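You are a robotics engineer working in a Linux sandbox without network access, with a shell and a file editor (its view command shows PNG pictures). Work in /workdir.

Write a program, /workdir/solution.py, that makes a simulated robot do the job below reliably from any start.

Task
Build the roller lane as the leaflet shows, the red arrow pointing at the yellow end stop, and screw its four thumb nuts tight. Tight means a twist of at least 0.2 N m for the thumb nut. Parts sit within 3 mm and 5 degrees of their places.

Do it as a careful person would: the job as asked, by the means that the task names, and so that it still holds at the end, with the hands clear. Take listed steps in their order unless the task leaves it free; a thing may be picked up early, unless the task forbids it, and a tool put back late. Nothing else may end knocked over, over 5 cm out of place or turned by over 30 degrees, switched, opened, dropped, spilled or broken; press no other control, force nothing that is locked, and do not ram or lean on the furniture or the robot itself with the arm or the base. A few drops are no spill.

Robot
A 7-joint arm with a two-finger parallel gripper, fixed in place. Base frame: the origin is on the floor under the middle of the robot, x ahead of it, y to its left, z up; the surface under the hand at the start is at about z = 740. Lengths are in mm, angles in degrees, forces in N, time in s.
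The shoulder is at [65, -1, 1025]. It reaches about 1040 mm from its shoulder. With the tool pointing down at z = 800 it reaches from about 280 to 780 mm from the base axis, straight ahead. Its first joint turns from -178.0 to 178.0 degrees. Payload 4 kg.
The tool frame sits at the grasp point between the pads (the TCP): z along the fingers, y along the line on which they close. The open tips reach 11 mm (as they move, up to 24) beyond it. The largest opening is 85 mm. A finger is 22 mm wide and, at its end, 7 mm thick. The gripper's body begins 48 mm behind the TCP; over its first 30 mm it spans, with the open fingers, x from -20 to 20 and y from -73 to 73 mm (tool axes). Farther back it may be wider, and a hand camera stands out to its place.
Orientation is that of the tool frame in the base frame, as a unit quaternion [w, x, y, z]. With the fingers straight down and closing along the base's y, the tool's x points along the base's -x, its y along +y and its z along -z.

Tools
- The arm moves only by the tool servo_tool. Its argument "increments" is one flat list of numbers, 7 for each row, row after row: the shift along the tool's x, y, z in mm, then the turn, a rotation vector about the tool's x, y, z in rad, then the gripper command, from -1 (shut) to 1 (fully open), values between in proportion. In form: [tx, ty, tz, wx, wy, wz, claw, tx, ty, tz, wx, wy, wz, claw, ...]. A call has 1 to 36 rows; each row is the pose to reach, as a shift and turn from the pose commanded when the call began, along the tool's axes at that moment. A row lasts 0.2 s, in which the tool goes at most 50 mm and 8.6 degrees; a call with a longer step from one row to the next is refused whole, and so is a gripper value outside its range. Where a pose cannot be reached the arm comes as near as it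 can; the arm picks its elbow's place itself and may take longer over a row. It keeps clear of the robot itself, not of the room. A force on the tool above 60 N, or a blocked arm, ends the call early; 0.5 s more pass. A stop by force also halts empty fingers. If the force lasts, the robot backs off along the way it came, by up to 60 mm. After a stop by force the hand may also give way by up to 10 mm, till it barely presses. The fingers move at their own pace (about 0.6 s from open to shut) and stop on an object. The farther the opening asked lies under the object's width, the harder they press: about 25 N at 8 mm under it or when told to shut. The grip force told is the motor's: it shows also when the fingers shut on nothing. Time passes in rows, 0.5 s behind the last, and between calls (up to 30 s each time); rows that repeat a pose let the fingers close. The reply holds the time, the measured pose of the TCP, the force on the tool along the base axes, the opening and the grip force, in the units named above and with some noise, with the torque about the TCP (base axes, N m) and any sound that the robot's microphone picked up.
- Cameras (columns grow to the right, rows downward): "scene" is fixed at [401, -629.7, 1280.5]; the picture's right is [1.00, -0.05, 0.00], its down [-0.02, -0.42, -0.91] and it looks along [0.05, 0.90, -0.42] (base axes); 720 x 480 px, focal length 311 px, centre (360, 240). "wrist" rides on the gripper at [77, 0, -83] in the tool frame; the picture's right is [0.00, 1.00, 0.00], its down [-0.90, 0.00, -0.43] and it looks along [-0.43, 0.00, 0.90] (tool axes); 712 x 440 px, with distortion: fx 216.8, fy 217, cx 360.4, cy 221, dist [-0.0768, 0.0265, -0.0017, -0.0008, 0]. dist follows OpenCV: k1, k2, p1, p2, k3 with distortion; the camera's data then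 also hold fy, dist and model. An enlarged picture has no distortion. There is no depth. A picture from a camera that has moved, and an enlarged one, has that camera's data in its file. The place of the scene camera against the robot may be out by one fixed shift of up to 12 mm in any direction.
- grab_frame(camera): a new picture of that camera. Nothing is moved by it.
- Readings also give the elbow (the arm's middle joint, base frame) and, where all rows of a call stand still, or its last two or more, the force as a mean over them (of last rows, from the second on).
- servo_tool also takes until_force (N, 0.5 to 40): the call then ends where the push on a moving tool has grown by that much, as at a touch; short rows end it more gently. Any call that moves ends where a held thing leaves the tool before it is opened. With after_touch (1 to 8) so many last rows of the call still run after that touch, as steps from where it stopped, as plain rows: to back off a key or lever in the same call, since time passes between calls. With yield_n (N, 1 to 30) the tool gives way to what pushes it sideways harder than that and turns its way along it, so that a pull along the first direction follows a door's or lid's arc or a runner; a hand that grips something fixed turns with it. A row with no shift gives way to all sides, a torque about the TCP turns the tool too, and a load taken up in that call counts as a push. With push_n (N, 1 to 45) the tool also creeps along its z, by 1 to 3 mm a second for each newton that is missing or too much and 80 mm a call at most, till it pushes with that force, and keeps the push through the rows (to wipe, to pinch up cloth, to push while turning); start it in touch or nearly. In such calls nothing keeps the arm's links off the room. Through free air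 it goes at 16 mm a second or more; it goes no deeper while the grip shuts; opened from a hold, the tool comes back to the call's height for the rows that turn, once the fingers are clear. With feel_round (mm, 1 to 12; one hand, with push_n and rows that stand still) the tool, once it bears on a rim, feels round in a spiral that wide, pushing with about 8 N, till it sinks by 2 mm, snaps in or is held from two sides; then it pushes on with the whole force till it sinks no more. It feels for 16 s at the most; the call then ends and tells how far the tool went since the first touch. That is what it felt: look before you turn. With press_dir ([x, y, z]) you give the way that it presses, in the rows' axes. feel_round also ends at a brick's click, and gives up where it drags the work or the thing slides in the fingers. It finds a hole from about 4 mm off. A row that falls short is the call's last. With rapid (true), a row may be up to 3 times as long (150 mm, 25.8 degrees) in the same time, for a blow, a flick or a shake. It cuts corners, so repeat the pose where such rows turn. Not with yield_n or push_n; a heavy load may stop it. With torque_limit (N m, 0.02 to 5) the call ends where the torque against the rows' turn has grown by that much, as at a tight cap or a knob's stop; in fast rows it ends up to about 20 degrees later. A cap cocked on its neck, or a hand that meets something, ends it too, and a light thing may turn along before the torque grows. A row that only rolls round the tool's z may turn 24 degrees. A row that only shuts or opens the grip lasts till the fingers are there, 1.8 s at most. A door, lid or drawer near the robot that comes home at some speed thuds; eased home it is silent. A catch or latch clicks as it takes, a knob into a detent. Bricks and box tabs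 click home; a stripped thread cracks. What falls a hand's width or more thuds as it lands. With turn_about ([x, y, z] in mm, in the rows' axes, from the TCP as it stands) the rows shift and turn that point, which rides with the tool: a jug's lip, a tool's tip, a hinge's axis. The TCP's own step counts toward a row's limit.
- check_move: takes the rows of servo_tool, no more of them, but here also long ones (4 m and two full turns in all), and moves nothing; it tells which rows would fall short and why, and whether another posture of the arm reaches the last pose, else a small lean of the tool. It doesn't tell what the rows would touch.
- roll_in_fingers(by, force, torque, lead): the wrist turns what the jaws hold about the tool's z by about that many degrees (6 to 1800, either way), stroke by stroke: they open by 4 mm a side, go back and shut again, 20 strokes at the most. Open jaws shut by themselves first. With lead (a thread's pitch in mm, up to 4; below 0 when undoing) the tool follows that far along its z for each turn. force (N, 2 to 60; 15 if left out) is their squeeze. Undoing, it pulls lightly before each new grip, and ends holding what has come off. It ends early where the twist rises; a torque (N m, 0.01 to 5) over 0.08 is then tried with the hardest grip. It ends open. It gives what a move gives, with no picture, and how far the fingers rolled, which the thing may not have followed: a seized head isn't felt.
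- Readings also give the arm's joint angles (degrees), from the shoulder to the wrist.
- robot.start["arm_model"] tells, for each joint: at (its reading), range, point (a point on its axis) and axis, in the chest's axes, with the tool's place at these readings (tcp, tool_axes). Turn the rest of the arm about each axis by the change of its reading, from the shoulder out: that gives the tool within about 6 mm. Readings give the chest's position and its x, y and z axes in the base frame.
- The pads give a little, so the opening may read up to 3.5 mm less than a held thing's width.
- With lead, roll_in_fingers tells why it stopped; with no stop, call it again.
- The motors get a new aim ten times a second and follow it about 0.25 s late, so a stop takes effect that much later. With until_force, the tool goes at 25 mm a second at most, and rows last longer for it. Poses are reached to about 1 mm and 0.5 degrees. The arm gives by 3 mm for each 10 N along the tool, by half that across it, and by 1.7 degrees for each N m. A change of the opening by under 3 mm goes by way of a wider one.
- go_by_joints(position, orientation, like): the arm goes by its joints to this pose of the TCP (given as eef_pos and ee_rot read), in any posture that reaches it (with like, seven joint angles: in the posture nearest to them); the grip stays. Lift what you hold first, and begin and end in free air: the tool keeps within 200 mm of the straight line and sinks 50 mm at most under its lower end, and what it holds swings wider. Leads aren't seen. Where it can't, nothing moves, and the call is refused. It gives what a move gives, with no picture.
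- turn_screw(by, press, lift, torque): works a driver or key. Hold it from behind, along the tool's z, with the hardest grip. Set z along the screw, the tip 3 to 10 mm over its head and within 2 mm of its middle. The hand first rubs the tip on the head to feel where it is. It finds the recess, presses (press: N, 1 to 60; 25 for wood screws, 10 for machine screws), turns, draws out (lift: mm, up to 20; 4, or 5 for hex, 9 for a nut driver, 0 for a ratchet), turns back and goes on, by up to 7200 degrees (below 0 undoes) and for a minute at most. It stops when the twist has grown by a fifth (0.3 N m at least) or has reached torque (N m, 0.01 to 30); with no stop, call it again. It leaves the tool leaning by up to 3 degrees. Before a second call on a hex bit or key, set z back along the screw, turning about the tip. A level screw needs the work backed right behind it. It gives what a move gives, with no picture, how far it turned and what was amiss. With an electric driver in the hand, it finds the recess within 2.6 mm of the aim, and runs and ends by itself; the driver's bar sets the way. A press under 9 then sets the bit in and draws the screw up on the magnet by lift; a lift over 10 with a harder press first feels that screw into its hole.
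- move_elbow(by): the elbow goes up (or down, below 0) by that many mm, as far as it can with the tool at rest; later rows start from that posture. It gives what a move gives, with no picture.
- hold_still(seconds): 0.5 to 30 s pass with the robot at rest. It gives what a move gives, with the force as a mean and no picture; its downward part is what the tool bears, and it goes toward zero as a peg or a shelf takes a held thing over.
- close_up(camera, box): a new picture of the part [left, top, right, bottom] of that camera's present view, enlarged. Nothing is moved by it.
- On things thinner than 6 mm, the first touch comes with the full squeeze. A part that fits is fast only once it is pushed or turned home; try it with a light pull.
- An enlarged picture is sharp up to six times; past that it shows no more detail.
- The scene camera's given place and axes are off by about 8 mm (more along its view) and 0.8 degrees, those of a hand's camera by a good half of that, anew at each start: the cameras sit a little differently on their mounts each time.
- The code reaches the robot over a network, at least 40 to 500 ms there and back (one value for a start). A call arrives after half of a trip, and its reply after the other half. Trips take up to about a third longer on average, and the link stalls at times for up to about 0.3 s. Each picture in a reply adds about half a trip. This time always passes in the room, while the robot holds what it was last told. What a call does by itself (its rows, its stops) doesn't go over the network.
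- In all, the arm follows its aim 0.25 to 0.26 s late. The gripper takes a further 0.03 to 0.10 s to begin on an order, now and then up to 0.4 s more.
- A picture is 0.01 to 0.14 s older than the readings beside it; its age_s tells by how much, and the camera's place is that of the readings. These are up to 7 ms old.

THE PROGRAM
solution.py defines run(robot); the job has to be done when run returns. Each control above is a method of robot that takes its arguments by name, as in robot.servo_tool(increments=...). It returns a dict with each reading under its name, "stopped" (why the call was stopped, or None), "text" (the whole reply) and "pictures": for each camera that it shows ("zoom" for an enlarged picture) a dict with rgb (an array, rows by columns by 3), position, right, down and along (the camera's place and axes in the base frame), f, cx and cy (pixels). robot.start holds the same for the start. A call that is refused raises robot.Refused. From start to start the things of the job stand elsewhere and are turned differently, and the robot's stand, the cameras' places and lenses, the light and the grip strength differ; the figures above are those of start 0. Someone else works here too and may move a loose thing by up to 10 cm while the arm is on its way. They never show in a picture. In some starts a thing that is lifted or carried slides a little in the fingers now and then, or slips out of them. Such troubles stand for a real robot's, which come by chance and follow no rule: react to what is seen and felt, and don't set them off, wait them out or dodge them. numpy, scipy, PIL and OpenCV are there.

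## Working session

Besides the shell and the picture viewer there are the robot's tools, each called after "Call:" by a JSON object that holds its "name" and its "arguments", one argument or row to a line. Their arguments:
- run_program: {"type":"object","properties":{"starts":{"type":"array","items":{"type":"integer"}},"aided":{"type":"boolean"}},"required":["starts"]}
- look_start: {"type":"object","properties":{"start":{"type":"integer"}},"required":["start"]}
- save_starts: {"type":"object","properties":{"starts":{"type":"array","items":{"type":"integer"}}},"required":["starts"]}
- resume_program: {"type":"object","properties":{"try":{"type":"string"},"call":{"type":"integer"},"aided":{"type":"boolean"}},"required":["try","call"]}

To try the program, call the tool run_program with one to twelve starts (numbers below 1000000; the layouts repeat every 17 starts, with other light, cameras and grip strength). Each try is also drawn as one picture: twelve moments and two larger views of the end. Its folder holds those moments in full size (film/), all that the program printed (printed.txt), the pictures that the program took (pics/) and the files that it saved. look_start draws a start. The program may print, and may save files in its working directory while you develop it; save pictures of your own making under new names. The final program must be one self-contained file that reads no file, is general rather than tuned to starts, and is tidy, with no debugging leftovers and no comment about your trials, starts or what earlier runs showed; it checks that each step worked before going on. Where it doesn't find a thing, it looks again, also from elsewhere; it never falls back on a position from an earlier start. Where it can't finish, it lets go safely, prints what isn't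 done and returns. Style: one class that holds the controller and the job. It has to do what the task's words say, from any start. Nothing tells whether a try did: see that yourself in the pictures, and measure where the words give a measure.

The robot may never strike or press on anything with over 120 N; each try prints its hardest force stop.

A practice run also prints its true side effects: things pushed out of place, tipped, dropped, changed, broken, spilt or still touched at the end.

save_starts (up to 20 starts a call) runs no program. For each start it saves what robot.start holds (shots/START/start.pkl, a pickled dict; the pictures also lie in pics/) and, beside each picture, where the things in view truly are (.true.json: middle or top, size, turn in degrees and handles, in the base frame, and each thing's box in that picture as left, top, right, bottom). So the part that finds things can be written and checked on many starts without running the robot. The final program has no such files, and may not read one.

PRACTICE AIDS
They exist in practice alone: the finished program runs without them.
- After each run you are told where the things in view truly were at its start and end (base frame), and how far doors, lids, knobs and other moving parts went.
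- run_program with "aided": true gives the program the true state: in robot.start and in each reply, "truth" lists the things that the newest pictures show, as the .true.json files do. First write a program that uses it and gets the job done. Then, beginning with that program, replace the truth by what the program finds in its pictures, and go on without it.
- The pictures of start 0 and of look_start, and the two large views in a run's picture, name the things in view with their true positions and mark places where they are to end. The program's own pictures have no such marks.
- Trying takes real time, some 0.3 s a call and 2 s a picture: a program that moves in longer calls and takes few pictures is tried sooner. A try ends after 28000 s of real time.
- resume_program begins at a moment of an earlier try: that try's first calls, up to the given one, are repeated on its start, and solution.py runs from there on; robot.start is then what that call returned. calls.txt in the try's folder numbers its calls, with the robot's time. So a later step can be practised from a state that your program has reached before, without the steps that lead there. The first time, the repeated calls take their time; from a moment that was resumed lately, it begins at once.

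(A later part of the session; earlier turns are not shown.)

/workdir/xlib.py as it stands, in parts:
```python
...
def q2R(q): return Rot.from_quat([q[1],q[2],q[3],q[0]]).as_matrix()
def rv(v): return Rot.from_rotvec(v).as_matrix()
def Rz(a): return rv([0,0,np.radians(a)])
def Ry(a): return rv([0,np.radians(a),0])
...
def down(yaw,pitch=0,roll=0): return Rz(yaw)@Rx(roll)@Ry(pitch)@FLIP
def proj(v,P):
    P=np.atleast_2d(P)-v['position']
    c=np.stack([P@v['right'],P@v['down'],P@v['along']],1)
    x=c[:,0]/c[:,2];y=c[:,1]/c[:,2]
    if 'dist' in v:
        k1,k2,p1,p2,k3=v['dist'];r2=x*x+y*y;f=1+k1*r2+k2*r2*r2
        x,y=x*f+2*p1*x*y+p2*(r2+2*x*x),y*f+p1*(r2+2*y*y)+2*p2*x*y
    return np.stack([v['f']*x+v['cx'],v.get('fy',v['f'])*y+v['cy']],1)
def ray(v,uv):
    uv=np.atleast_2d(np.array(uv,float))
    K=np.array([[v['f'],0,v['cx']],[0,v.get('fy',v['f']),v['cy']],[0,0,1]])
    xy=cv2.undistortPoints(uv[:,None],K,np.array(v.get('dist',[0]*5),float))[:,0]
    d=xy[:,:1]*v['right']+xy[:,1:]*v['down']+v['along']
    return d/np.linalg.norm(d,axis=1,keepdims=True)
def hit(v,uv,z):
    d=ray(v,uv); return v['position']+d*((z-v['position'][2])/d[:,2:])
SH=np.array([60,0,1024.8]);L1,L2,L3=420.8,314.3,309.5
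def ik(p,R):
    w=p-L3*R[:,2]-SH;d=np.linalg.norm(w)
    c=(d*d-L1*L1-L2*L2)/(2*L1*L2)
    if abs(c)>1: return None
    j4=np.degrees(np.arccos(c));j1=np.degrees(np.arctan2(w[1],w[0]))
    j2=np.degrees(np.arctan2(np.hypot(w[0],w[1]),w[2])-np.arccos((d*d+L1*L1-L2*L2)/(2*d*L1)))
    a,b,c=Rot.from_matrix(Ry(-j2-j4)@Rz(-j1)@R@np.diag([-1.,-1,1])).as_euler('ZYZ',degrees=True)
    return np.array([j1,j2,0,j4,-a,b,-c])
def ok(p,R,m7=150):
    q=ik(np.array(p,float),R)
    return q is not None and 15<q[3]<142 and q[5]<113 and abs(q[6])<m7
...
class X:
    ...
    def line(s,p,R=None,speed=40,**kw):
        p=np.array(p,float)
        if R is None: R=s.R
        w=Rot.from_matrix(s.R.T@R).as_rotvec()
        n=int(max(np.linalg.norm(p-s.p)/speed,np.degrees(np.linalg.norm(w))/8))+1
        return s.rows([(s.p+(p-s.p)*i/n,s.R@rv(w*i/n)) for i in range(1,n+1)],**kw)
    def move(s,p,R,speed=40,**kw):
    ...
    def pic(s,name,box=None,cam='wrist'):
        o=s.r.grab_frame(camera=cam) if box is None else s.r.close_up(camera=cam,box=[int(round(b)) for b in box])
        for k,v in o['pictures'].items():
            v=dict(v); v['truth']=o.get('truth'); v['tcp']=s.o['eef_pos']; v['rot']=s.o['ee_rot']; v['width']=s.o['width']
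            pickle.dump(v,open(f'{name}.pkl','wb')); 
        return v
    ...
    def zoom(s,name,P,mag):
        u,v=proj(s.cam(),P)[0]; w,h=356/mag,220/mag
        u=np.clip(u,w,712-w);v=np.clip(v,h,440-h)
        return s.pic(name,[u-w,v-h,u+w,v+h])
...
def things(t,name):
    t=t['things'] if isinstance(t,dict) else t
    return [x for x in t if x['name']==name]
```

View /workdir/pics/m.png

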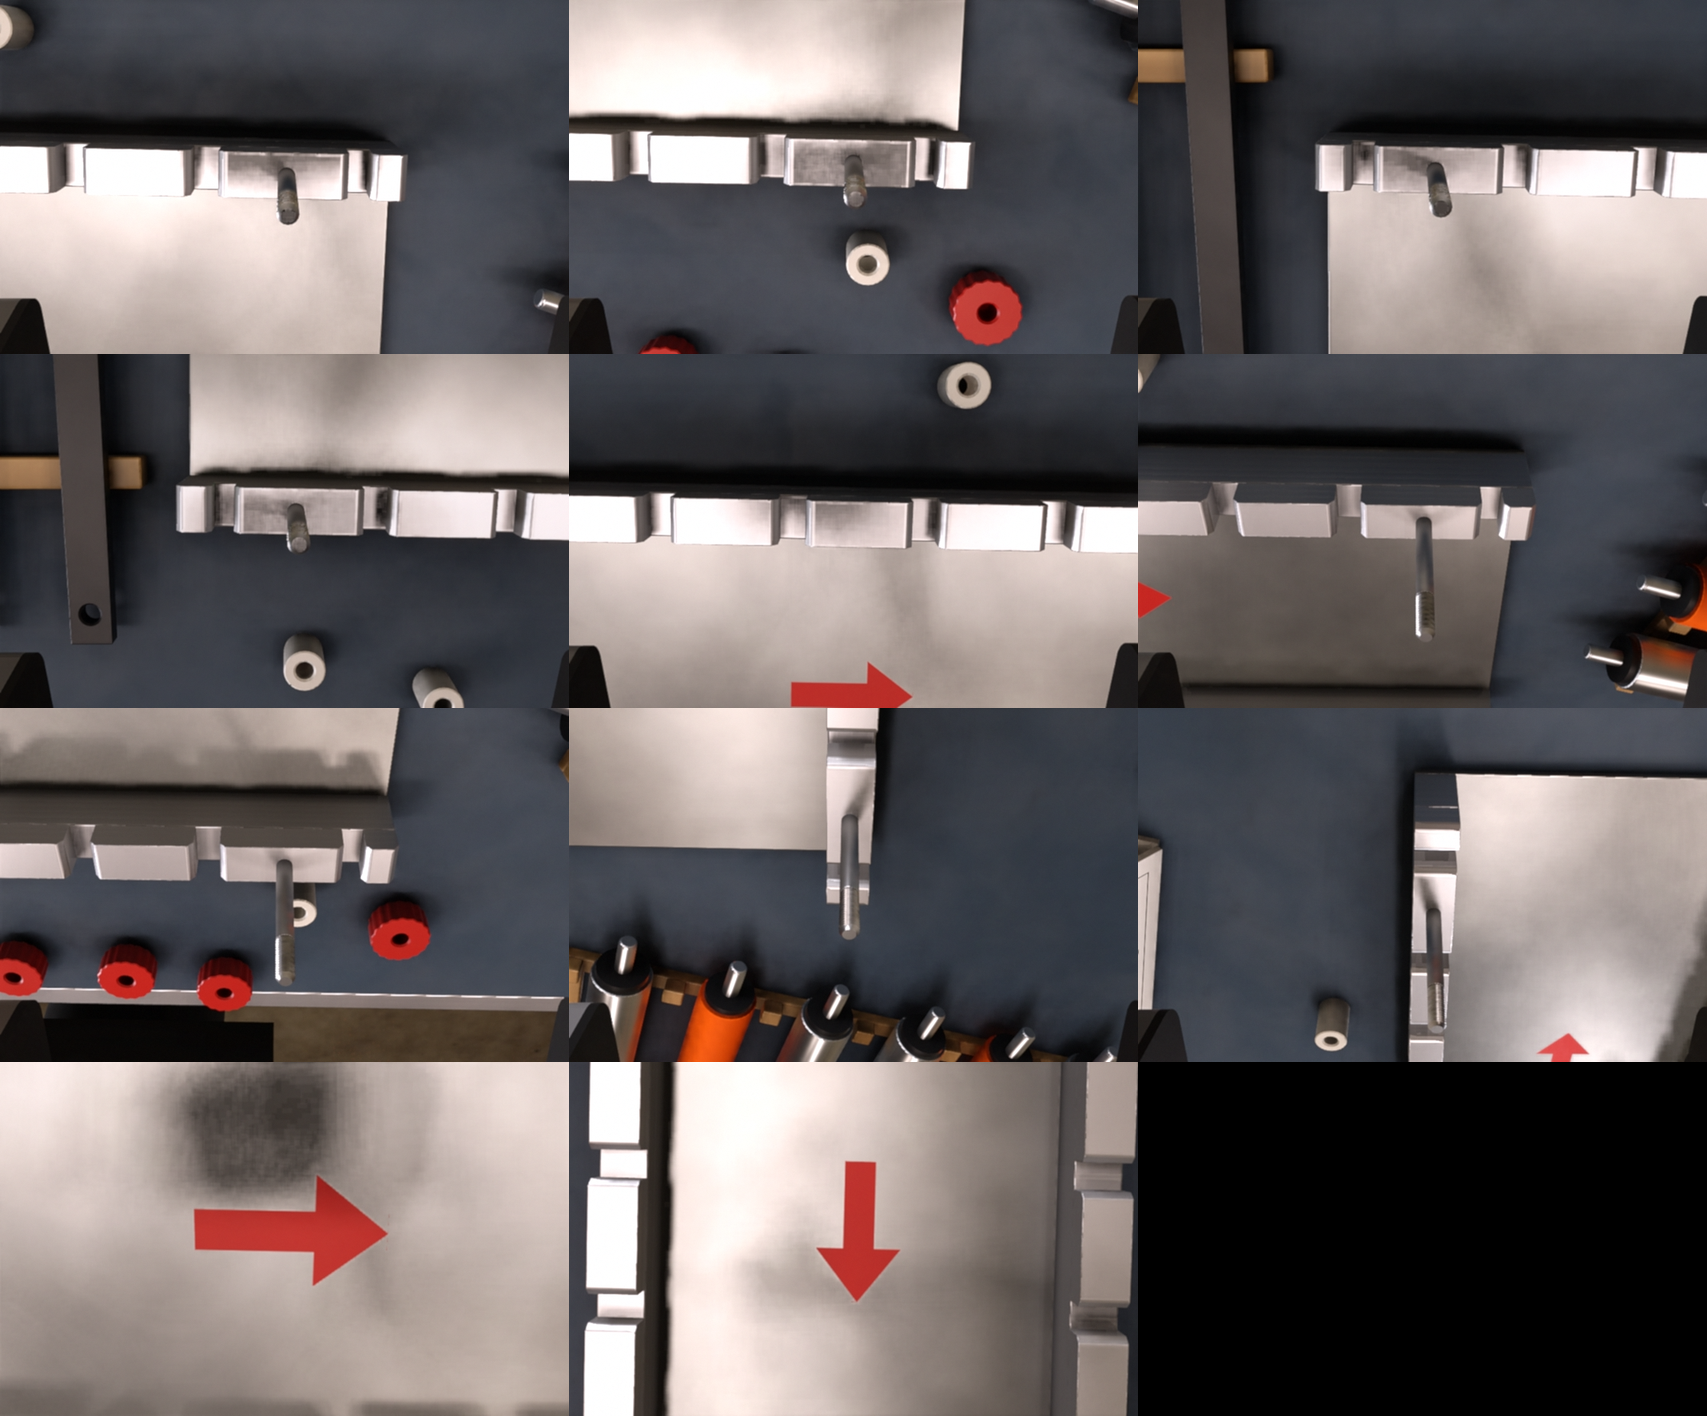

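View /workdir/pics/m2.png

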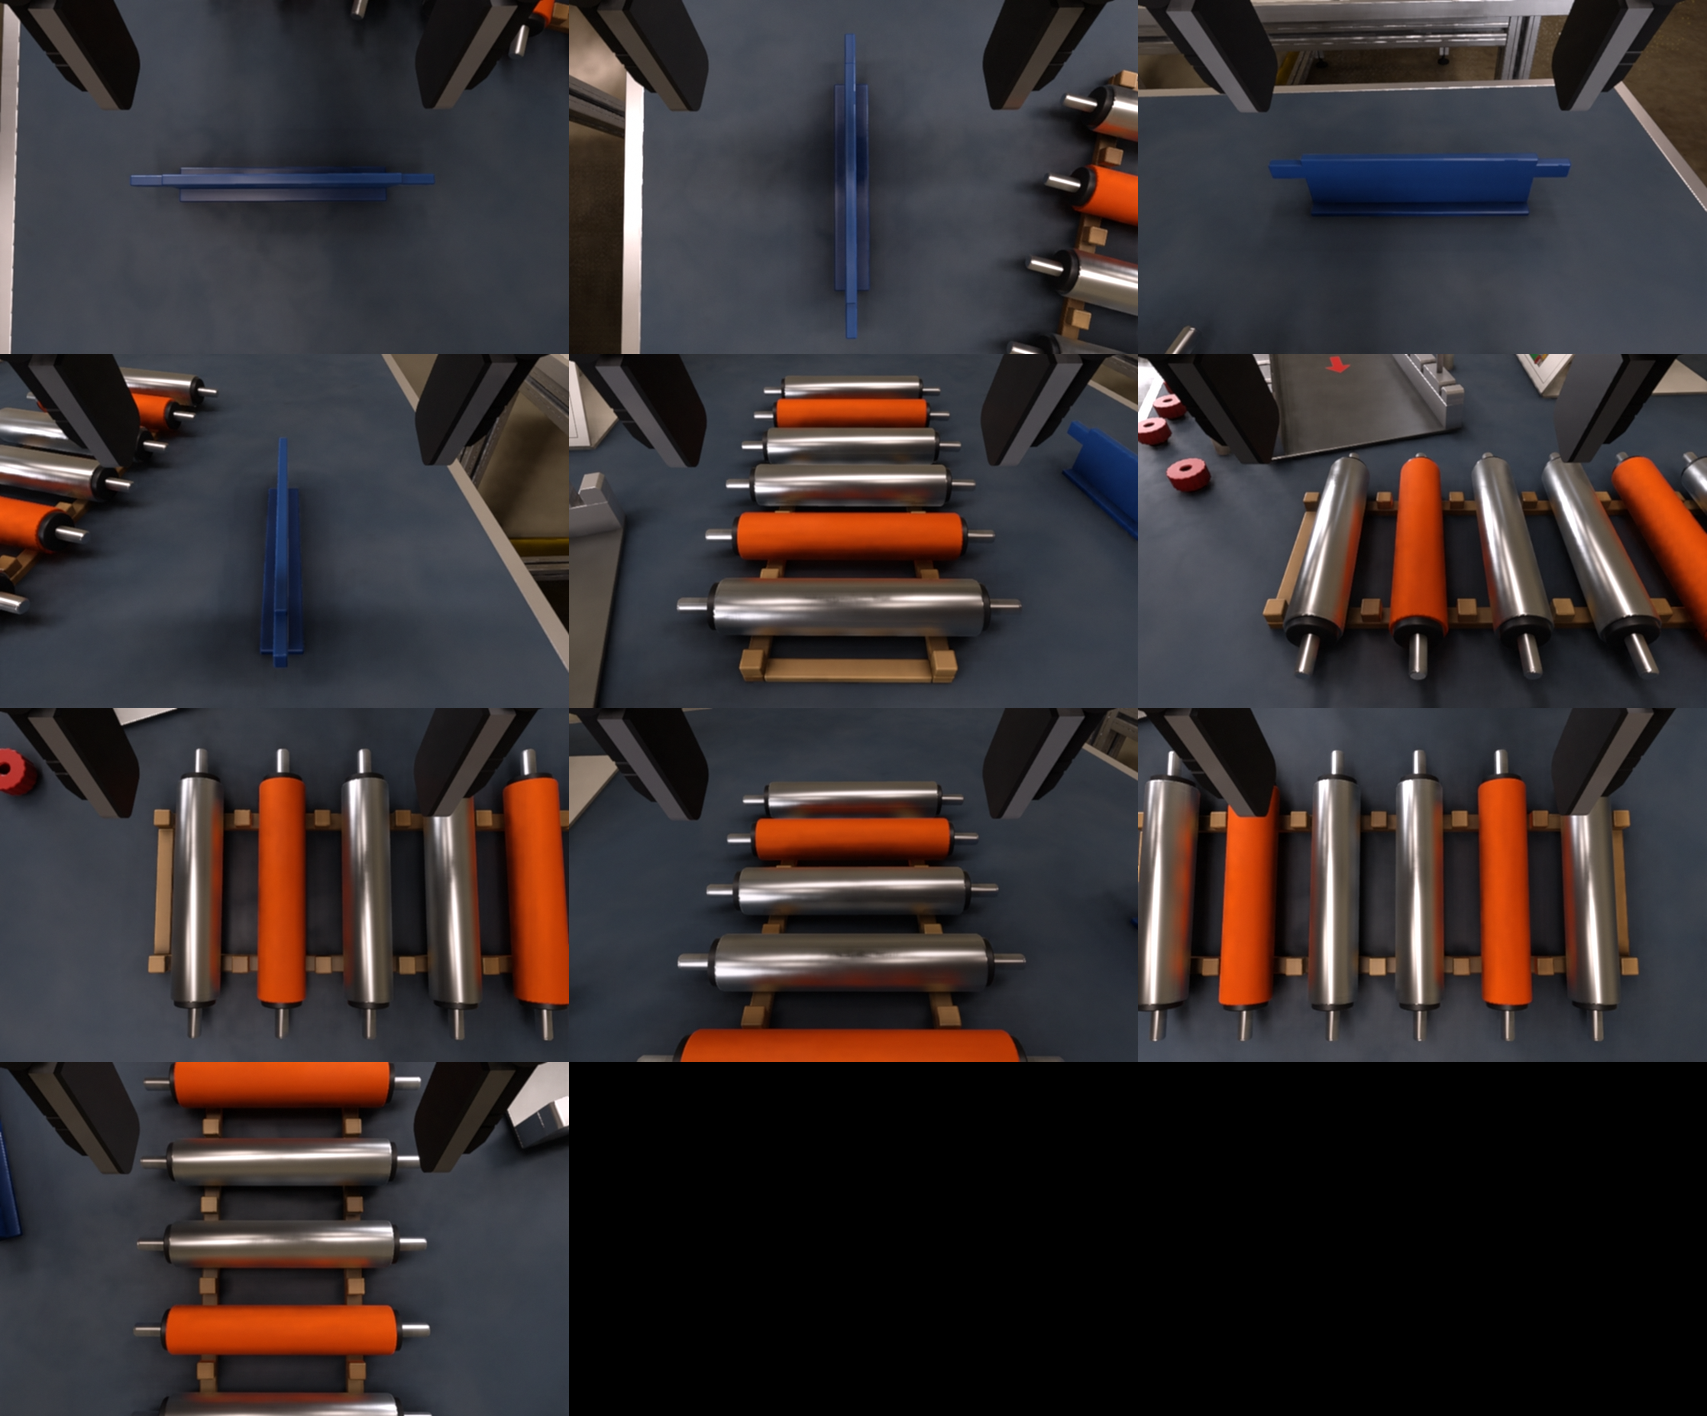

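```bash
cd /workdir && cat > cal0.py <<'E'
from xlib import *
import glob,sys
from scipy.optimize import least_squares
from scipy.ndimage import map_coordinates
RUN='runs/005_start4'
def load(n,run=None): return pickle.load(open(f'{run or RUN}/{n}.pkl','rb'))
def corr(v,c):
    v=dict(v);A=np.stack([v['right'],v['down'],v['along']],1)
    u,_,w=np.linalg.svd(A);A=u@w
    v['position']=v['position']+A@c[:3];A=A@rv(np.radians(c[3:6]))
    v['right'],v['down'],v['along']=A.T;return v
def arrow(v):
    im=v['rgb'].astype(np.float32)
    red=(im[...,0]-im[...,1])/(im[...,0]+im[...,1]+1)
    m=(red>.25).astype(np.uint8)
    cs,_=cv2.findContours(m,cv2.RETR_EXTERNAL,cv2.CHAIN_APPROX_NONE)
    c=max(cs,key=cv2.contourArea);P=cv2.approxPolyDP(c,4,True)[:,0].astype(float)
    assert len(P)==7,len(P)
    G=cv2.GaussianBlur(im[...,1],(0,0),1)
    L=[]
    for a,b in zip(P,np.roll(P,-1,0)):
        t=(b-a)/np.linalg.norm(b-a);n=np.array([-t[1],t[0]])
        pts=a+np.linspace(.2,.8,20)[:,None]*(b-a);s=np.arange(-6,6.01,.25)
        q=pts[:,None]+s[None,:,None]*n
        pr=map_coordinates(G,[q[...,1],q[...,0]],order=1);g=np.abs(np.diff(pr,axis=1))**3
        e=pts+n*((g*(s[1:]+s[:-1])/2).sum(1)/g.sum(1))[:,None]
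        m_=e.mean(0);nn=np.linalg.svd(e-m_)[2][1];L.append([*nn,-nn@m_])
    L=np.array(L);C=np.cross(np.roll(L,1,0),L);return C[:,:2]/C[:,2:]
def model(p):
    l,sw,hl,hw=p
    return np.array([[-l,-sw,0],[-l,sw,0],[l-hl,sw,0],[l-hl,hw,0],[l,0,0],[l-hl,-hw,0],[l-hl,-sw,0]])
if __name__=='__main__':
    V=[load(f'cal{k:02d}') for k in range(12)]
    for v in V:
        Rt=q2R(v['rot']);print(Rt.T@(v['position']-v['tcp']),Rt.T@v['along']*1000,Rt.T@v['right']*1000,v['f'],v['cx'],v['cy'],v['age_s'])
    O=[]
    for v in V:
        c=arrow(v);W=hit(v,c,744);W=W-W.mean(0);M=model([25,5,18,14])@Rz(-89).T;M-=M.mean(0)
        O.append(c[[np.argmin(np.linalg.norm(W-m,axis=1)) for m in M]])
    def res(x,off):
        M=model(x[10:14])@Rz(x[9]).T+x[6:9]
        return np.concatenate([((proj(corr(v,x[:6]),M)-o-off)*np.linalg.norm(v['position']-x[6:9])/v['f']).ravel() for v,o in zip(V,O)])
    for off in (0,.5):
        r=least_squares(res,[0]*6+[463,16,744,-89,25,5,18,14],args=(off,))
        print(r.x,np.sqrt((r.fun**2).mean()));print(r.fun.reshape(12,7,2).mean(1).T)
        print('sd',np.sqrt(np.diag(np.linalg.inv(r.jac.T@r.jac)))*.3)
    np.save('cal4.npy',r.x)
E
python3 cal0.py
```

```text
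[ 76.27   0.52 -84.05] [-428.6    -0.06  903.58] [   1.31 1000.      0.66] 1056.1 360.0 513.6 0.048
[ 76.17   0.51 -84.35] [-428.62    0.44  903.48] [   1.51 1000.      0.26] 1071.2 362.8 351.3 0.035
[ 76.25  -0.25 -84.22] [-428.26    0.06  903.62] [  -0.76 1000.03   -0.46] 1072.1 357.7 336.5 0.04
[ 76.88  -0.66 -84.05] [-431.58    0.61  902.09] [  -0.95 1000.05   -1.14] 1062.3 357.3 520.4 0.037
[ 77.03  -0.33 -84.51] [-430.05    0.23  902.85] [  1.12 999.98   0.17] 1070.3 357.7 115.4 0.034
[ 75.84  -0.28 -83.75] [-429.22    0.1   903.12] [   0.77 1000.04    0.26] 1054.9 362.4 593.6 0.022
[ 77.12   0.19 -83.85] [-430.24    1.55  902.73] [   0.84 1000.04   -1.31] 1071.2 357.4 145.4 0.026
[ 76.51   0.56 -84.05] [-430.35   -0.07  902.64] [   0.71 1000.03    0.44] 1042.3 747.3 504.6 0.025
[ 77.42   0.55 -84.11] [-430.31   -0.79  902.7 ] [  1.82 999.96   1.66] 1072.1 352.3 336.5 0.039
[ 77.61  -0.12 -84.18] [-431.36    0.46  902.11] [  -0.14 1000.01   -0.57] 1049.4 352.4 626.7 0.037
[ 78.01   0.45 -83.79] [-430.43   -2.12  902.59] [  -1.91 1000.03    1.35] 1062.3 355.0 110.8 0.044
[ 76.98   0.49 -84.2 ] [-431.29   -0.37  902.25] [  -0.38 1000.06    0.29] 1054.9 357.3 588.3 0.042
[ -3.17  -0.2    3.41  -0.78   0.37   0.21 462.97  14.99 746.5  -89.39  24.97   5.43  18.98  14.98] 0.10433484766000133
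[[-0.03  0.01  0.08  0.01 -0.15  0.08  0.05  0.08 -0.16 -0.05  0.14 -0.06]
 [ 0.02 -0.14  0.07  0.01 -0.15 -0.01  0.18 -0.01  0.15 -0.12  0.01  0.  ]]
sd [0.15 0.19 0.15 0.03 0.03 0.04 0.03 0.05 0.21 0.1  0.06 0.04 0.09 0.06]
[ -3.16  -0.2    3.45  -0.75   0.35   0.21 462.97  14.99 746.51 -89.4   24.97   5.43  18.98  14.98] 0.10460249221522767
[[-0.03  0.01  0.08  0.01 -0.15  0.08  0.05  0.09 -0.16 -0.05  0.13 -0.06]
 [ 0.01 -0.14  0.07  0.01 -0.15 -0.01  0.18 -0.01  0.15 -0.12  0.01  0.01]]
sd [0.15 0.19 0.15 0.03 0.03 0.04 0.03 0.05 0.21 0.1  0.06 0.04 0.09 0.06]
```

```bash
cd /workdir && cat > meas.py <<'E'
from cal0 import *
c=np.load('cal4.npy');RF=Rz(c[9]);O=np.array([c[6],c[7],0])
def L(n):
    v=corr(load(n),c);v['cx']-=.5;v['cy']-=.5;v['cx']+=1;v['cy']+=1;return v
def tri(obs):
    A=np.zeros((3,3));b=np.zeros(3)
    for v,uv in obs:
        d=ray(v,uv)[0];M=np.eye(3)-np.outer(d,d);A+=M;b+=M@v['position']
    return np.linalg.solve(A,b)
def rect(v,o,ex,ey,xr,yr,s,grid=5):
    xs=np.arange(xr[0],xr[1],1/s);ys=np.arange(yr[1],yr[0],-1/s)
    P=o+xs[None,:,None]*ex+ys[:,None,None]*ey
    uv=proj(v,P.reshape(-1,3)).reshape(len(ys),len(xs),2).astype(np.float32)
    im=cv2.remap(v['rgb'],uv[...,0],uv[...,1],cv2.INTER_CUBIC)
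    if grid:
      for x in range(int(np.ceil(xr[0]/grid))*grid,int(xr[1]),grid):
        u=int(round((x-xr[0])*s));im[::4,u]=(0,255,0)
        if x%(2*grid)==0: cv2.putText(im,str(x),(u+1,10),0,.35,(255,255,0))
      for y in range(int(np.floor(yr[0]/grid)+1)*grid,int(yr[1]),grid):
        u=int(round((yr[1]-y)*s));im[u,::4]=(0,255,0)
        if y%(2*grid)==0: cv2.putText(im,str(y),(1,u-1),0,.35,(255,255,0))
    return im
if __name__=='__main__':
    t=lambda x,y,i,j:np.array([x-569*i,y-354*j])/.8
    f0,f5,f7,f8=[L(f'fr{k}') for k in (0,5,7,8)]
    print('tip',RF.T@(tri([(f0,t(289,216,0,0)),(f5,t(1425,634,2,1)),(f7,t(850,933,1,2)),(f8,t(1437,1025,2,2))])-O))
    print('corner',RF.T@(tri([(f0,t(346,199,0,0)),(f5,t(1479,539,2,1))])-O),RF.T@(tri([(f0,t(406,200,0,0)),(f5,t(1531,540,2,1))])-O))
    ex,ey,ez=RF.T
    z=776
    ims=[rect(f0,O+[0,0,z],ex,ey,(60,190),(62,94),10),rect(f5,O+[0,0,z],ex,ey,(60,190),(62,94),10),rect(L('fr1'),O+[0,0,z],ex,ey,(60,190),(-94,-62),10),rect(L('fr4'),O+[0,0,z],ex,ey,(-50,80),(62,94),10),rect(f5,O+ey*86,ex,ez,(60,190),(738,782),10)]
    cv2.imwrite('pics/m.png',np.vstack(ims)[...,::-1])
E
python3 meas.py
```

```text
tip [142.89  78.22 834.34]
corner [163.22  71.23 781.15] [183.15  71.43 781.48]
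```

View /workdir/pics/m.png

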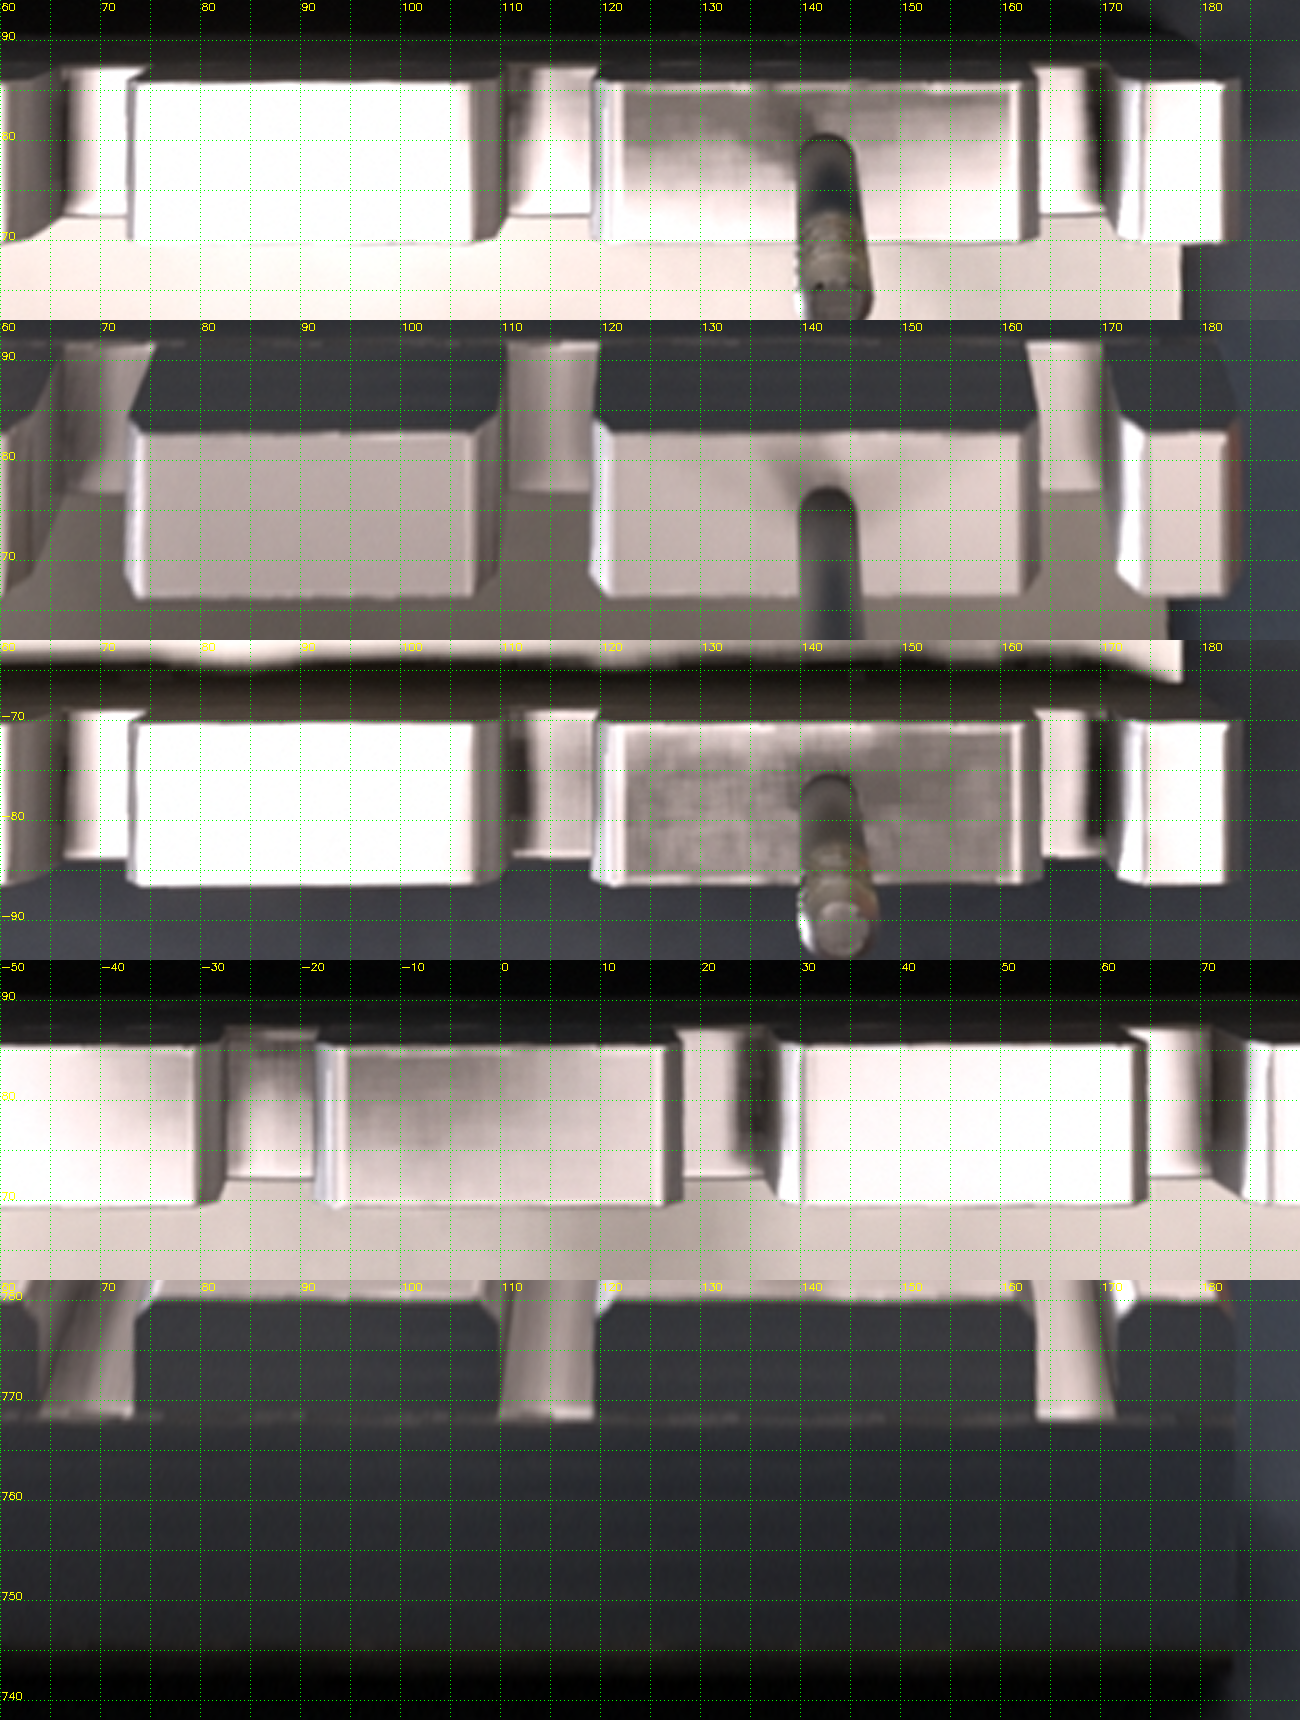

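```bash
cd /workdir && cat > meas2.py <<'E'
from meas import *
import meas
ex,ey,ez=RF.T;z=780.3
t=lambda x,y,i,j:np.array([x-569*i,y-354*j])/.8
f1,f6,f3,f2=L('fr1'),L('fr6'),L('fr3'),L('fr2')
nut=tri([(f1,t(987,313,1,0)),(f6,t(400,939,0,2))]);sp=tri([(f1,t(867,263,1,0)),(f6,t(302,912,0,2))]);print(nut,sp)
X_,Y_=np.eye(3)[:2]
row1=np.hstack([rect(f2,O+[0,0,z],ex,ey,(-190,-125),(62,94),10),rect(L('fr0'),O+[0,0,z],ex,ey,(125,190),(62,94),10)])
kh=hit(f3,t(89,614,0,1),760.3)[0];print('keeper hole',kh)
row2=np.hstack([rect(f1,nut,ex,ey,(-16,16),(-16,16),10),rect(f6,nut,ex,ey,(-16,16),(-16,16),10),rect(f1,sp,ex,ey,(-16,16),(-16,16),10),rect(f3,kh,Rz(2)[:,0],Rz(2)[:,1],(-17,17),(-16,16),10)])
R=Rz(-17);b=np.array([470,-306,760.]);s=np.array([566,-335,760.])
row3=rect(L('bra3'),b,R[:,1],-R[:,0],(-90,95.7),(-22,22),7)[:,:1300]
row4=rect(L('bra0'),b,R[:,1],-R[:,0]*.707-ez*.707,(-90,95.7),(-22,22),7)[:,:1300]
R=Rz(88);e=np.array([442,-502,0.])
row5=rect(L('ent4'),e+R[:,0]*3,R[:,1],ez,(-90,95.7),(732,786),7)[:,:1300]
row6=rect(L('ent1'),e+[0,0,779],R[:,1],-R[:,0],(-90,95.7),(-14,14),7)[:,:1300]
R=Rz(75);e=np.array([400,477,0.]);v=corr(load('end0','runs/004_start4'),c);v['cx']+=.5;v['cy']+=.5
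row7=rect(v,e-R[:,0]*3,R[:,1],ez,(-90,95.7),(735,815),7)[:,:1300]
ims=[row1,row2,row3,row5,row6,row7]
cv2.imwrite('pics/m.png',np.vstack(ims)[...,::-1])
E
python3 meas2.py
```

```text
[ 325.94 -183.06  756.64] [ 346.36 -136.63  762.13]
keeper hole [338.36 234.25 760.3 ]
```

View /workdir/pics/m.png

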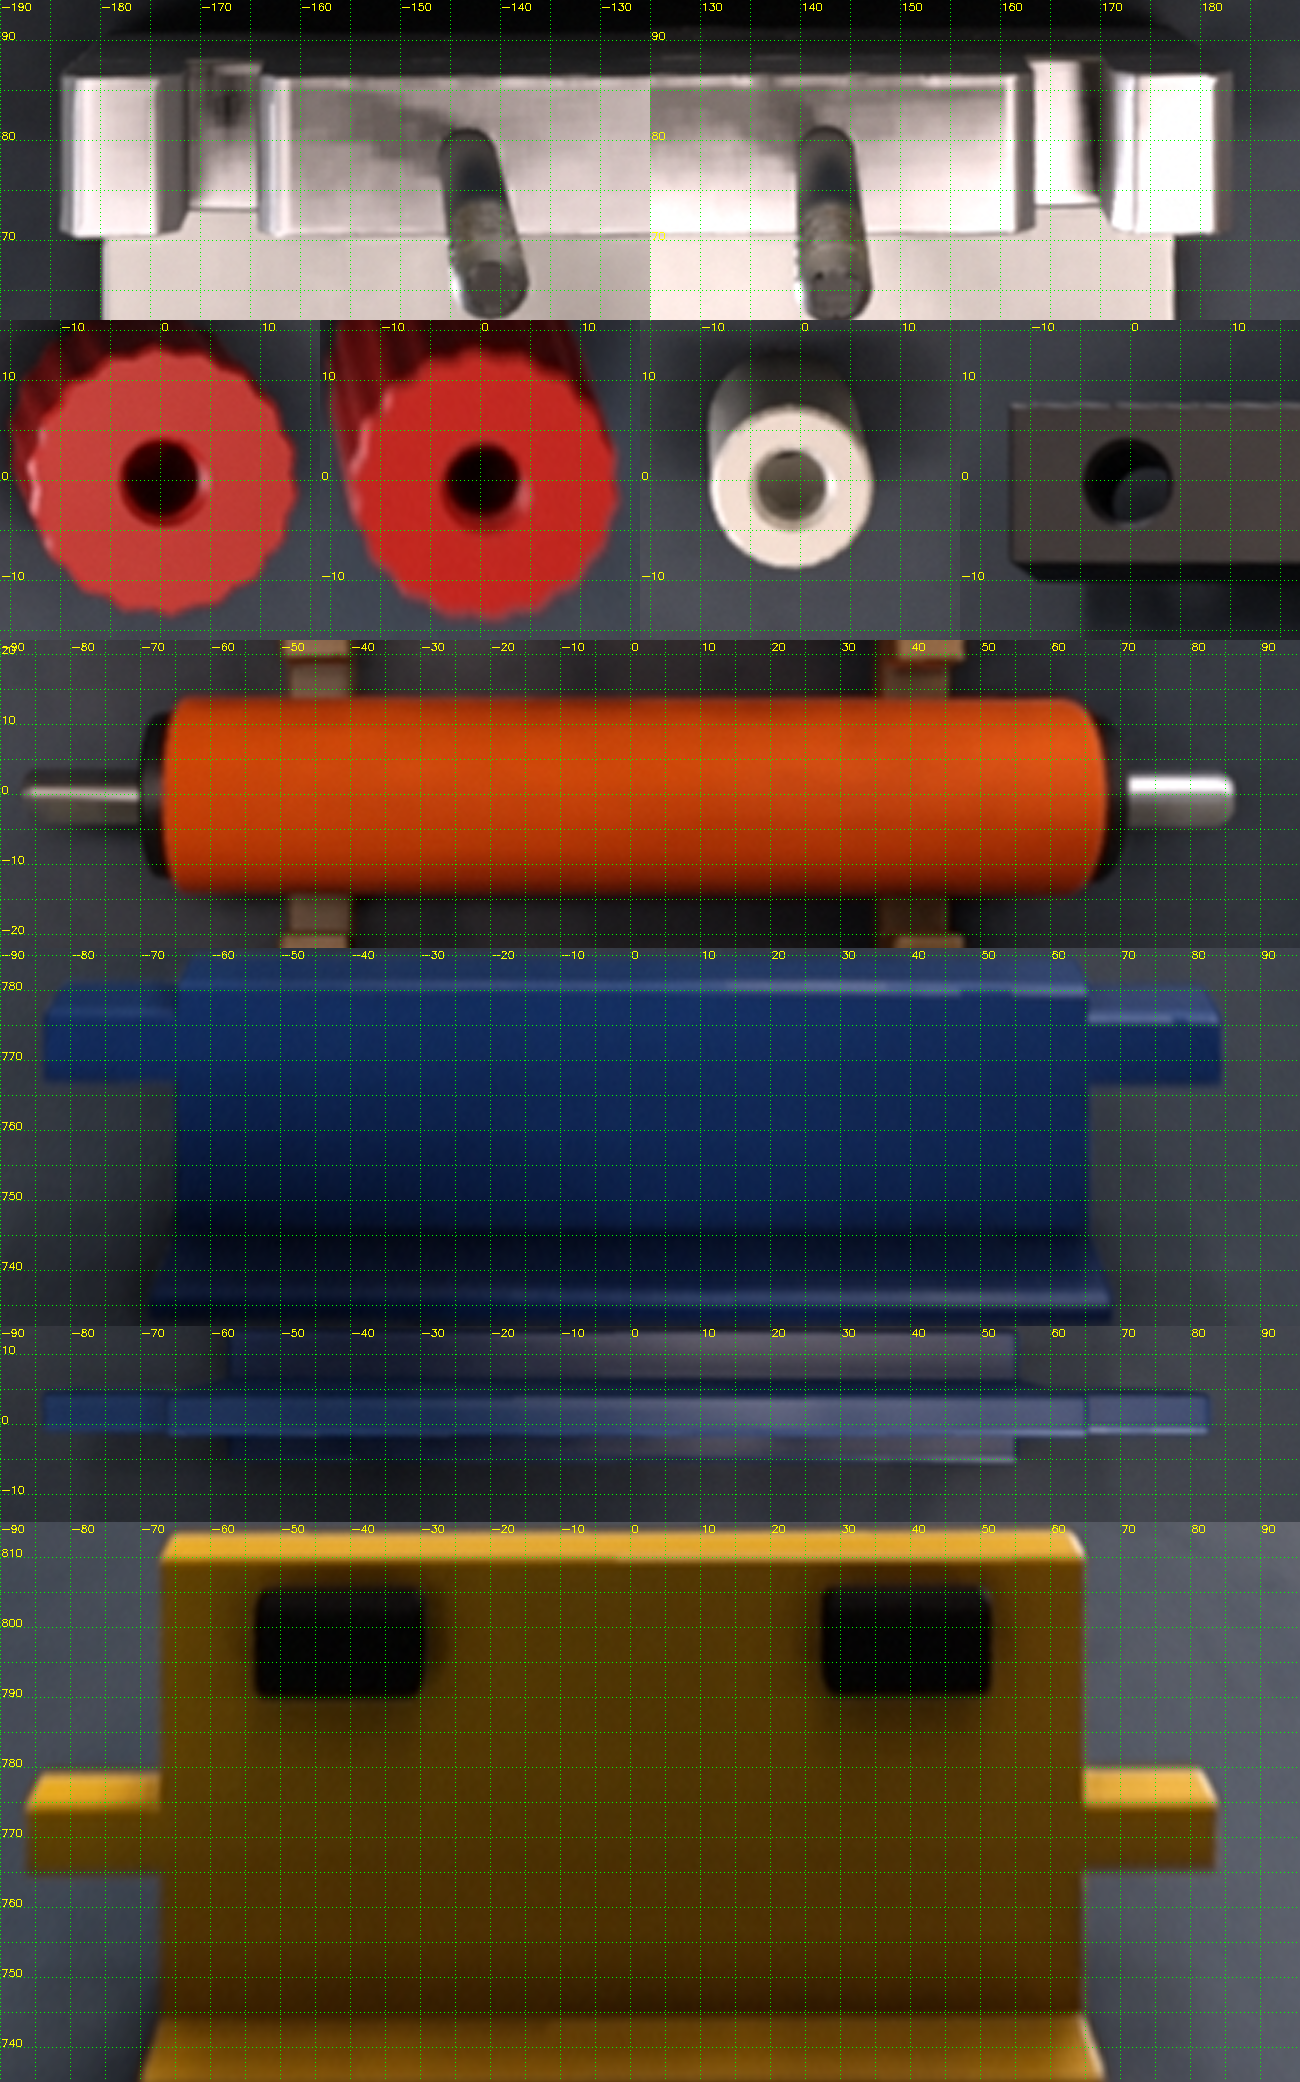

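```bash
cd /workdir
cat xlib.py > solution.py; cat >> solution.py <<'E'
def best(P,axis,h):
    az=np.degrees(np.arctan2(P[1],P[0]-60));c=[]
    for yaw in ([axis,axis+180] if axis is not None else [az+180]):
        for t in range(-20,40,4):
            R=Rz(az)@Ry(-t)@Rz(-az)@down(yaw);p=P-R[:,2]*h
            if ok(p,R,135): c.append((abs(t)+abs(ik(p,R)[6])*.02,p,R))
    return min(c,key=lambda a:a[0])[1:] if c else None
def run(robot):
    x=X(robot);T=robot.start['truth']
    pickle.dump(robot.start,open('start.pkl','wb'))
    F=things(T,'lane frame')[0];A=np.array([*F['centre'][:2],746.]);fy=F['yaw'];RF=Rz(fy)
    for i,az in enumerate([85,50,15,-20,-55]):
        R=down(az+180,25.5);C=SH+Rz(az)@[440,0,0];C[2]=1150;p=C-R@[77,0,-84]
        (x.move if i else x.joints)(p,R)
        x.pic(f'sf{i}');x.pic(f'sn{i}',[178,111,534,331]);x.pic(f'so{i}',[178,0,534,220])
    az=np.degrees(np.arctan2(A[1],A[0]-60))
    k=0
    for rel,h,pitch in [(0,170,0),(0,150,22),(90,190,25),(90,150,-20),(-90,190,25),(-90,150,-20)]:
        R=down(az+180+rel,pitch)
        if x.move(A+[0,0,h],R): x.zoom(f'cal{k}',A,5); x.zoom(f'fr{k}',A,1.7)
        k+=1
    L=[]
    for nm,h,mag in (('end stop',130,2),('guide rail',170,1.2),('keeper strip',170,1.2),('spacer',110,3),('steel roller',110,1.6),('brake roller',110,1.6),('entry plate',110,1.6)):
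        ts=things(T,nm)
        for j,t in enumerate(ts):
            if nm=='spacer' and j>1 or nm=='steel roller' and j not in (0,2) or nm in('brake roller','keeper strip') and j:continue
            P=np.array(t['centre']);ax=None if nm=='spacer' else t['yaw']+(0 if t['size'][0]>100 else 90)
            b=best(P,ax,h)
            if b is None: print('none',nm);continue
            x.line(x.p+[0,0,max(0,930-x.p[2])]) if x.p[2]<900 else None
            x.move(*b);x.zoom(f'{nm[:3]}{j}',P,mag)
    x.line(x.p+[0,0,60]);x.move(A+[0,0,150],down(az+180))
    print('TRIM')
    tp,tR=x.p.copy(),x.R.copy()
    print(x.r.hold_still(seconds=1)['eef_pos'],x.mp)
    for i in range(4):
        x.line(x.p+tp-x.mp,tR@x.mR.T@x.R);print('  trim',x.mp-tp,np.degrees(Rot.from_matrix(x.mR@tR.T).as_rotvec()))
    for i in range(3):
        x.line(x.p-[0,0,15],speed=4);print('  down',x.mp-tp,np.degrees(Rot.from_matrix(x.mR@tR.T).as_rotvec()))
    import sys; print('.\n'*1200)
E
```

```text
(no output)
```

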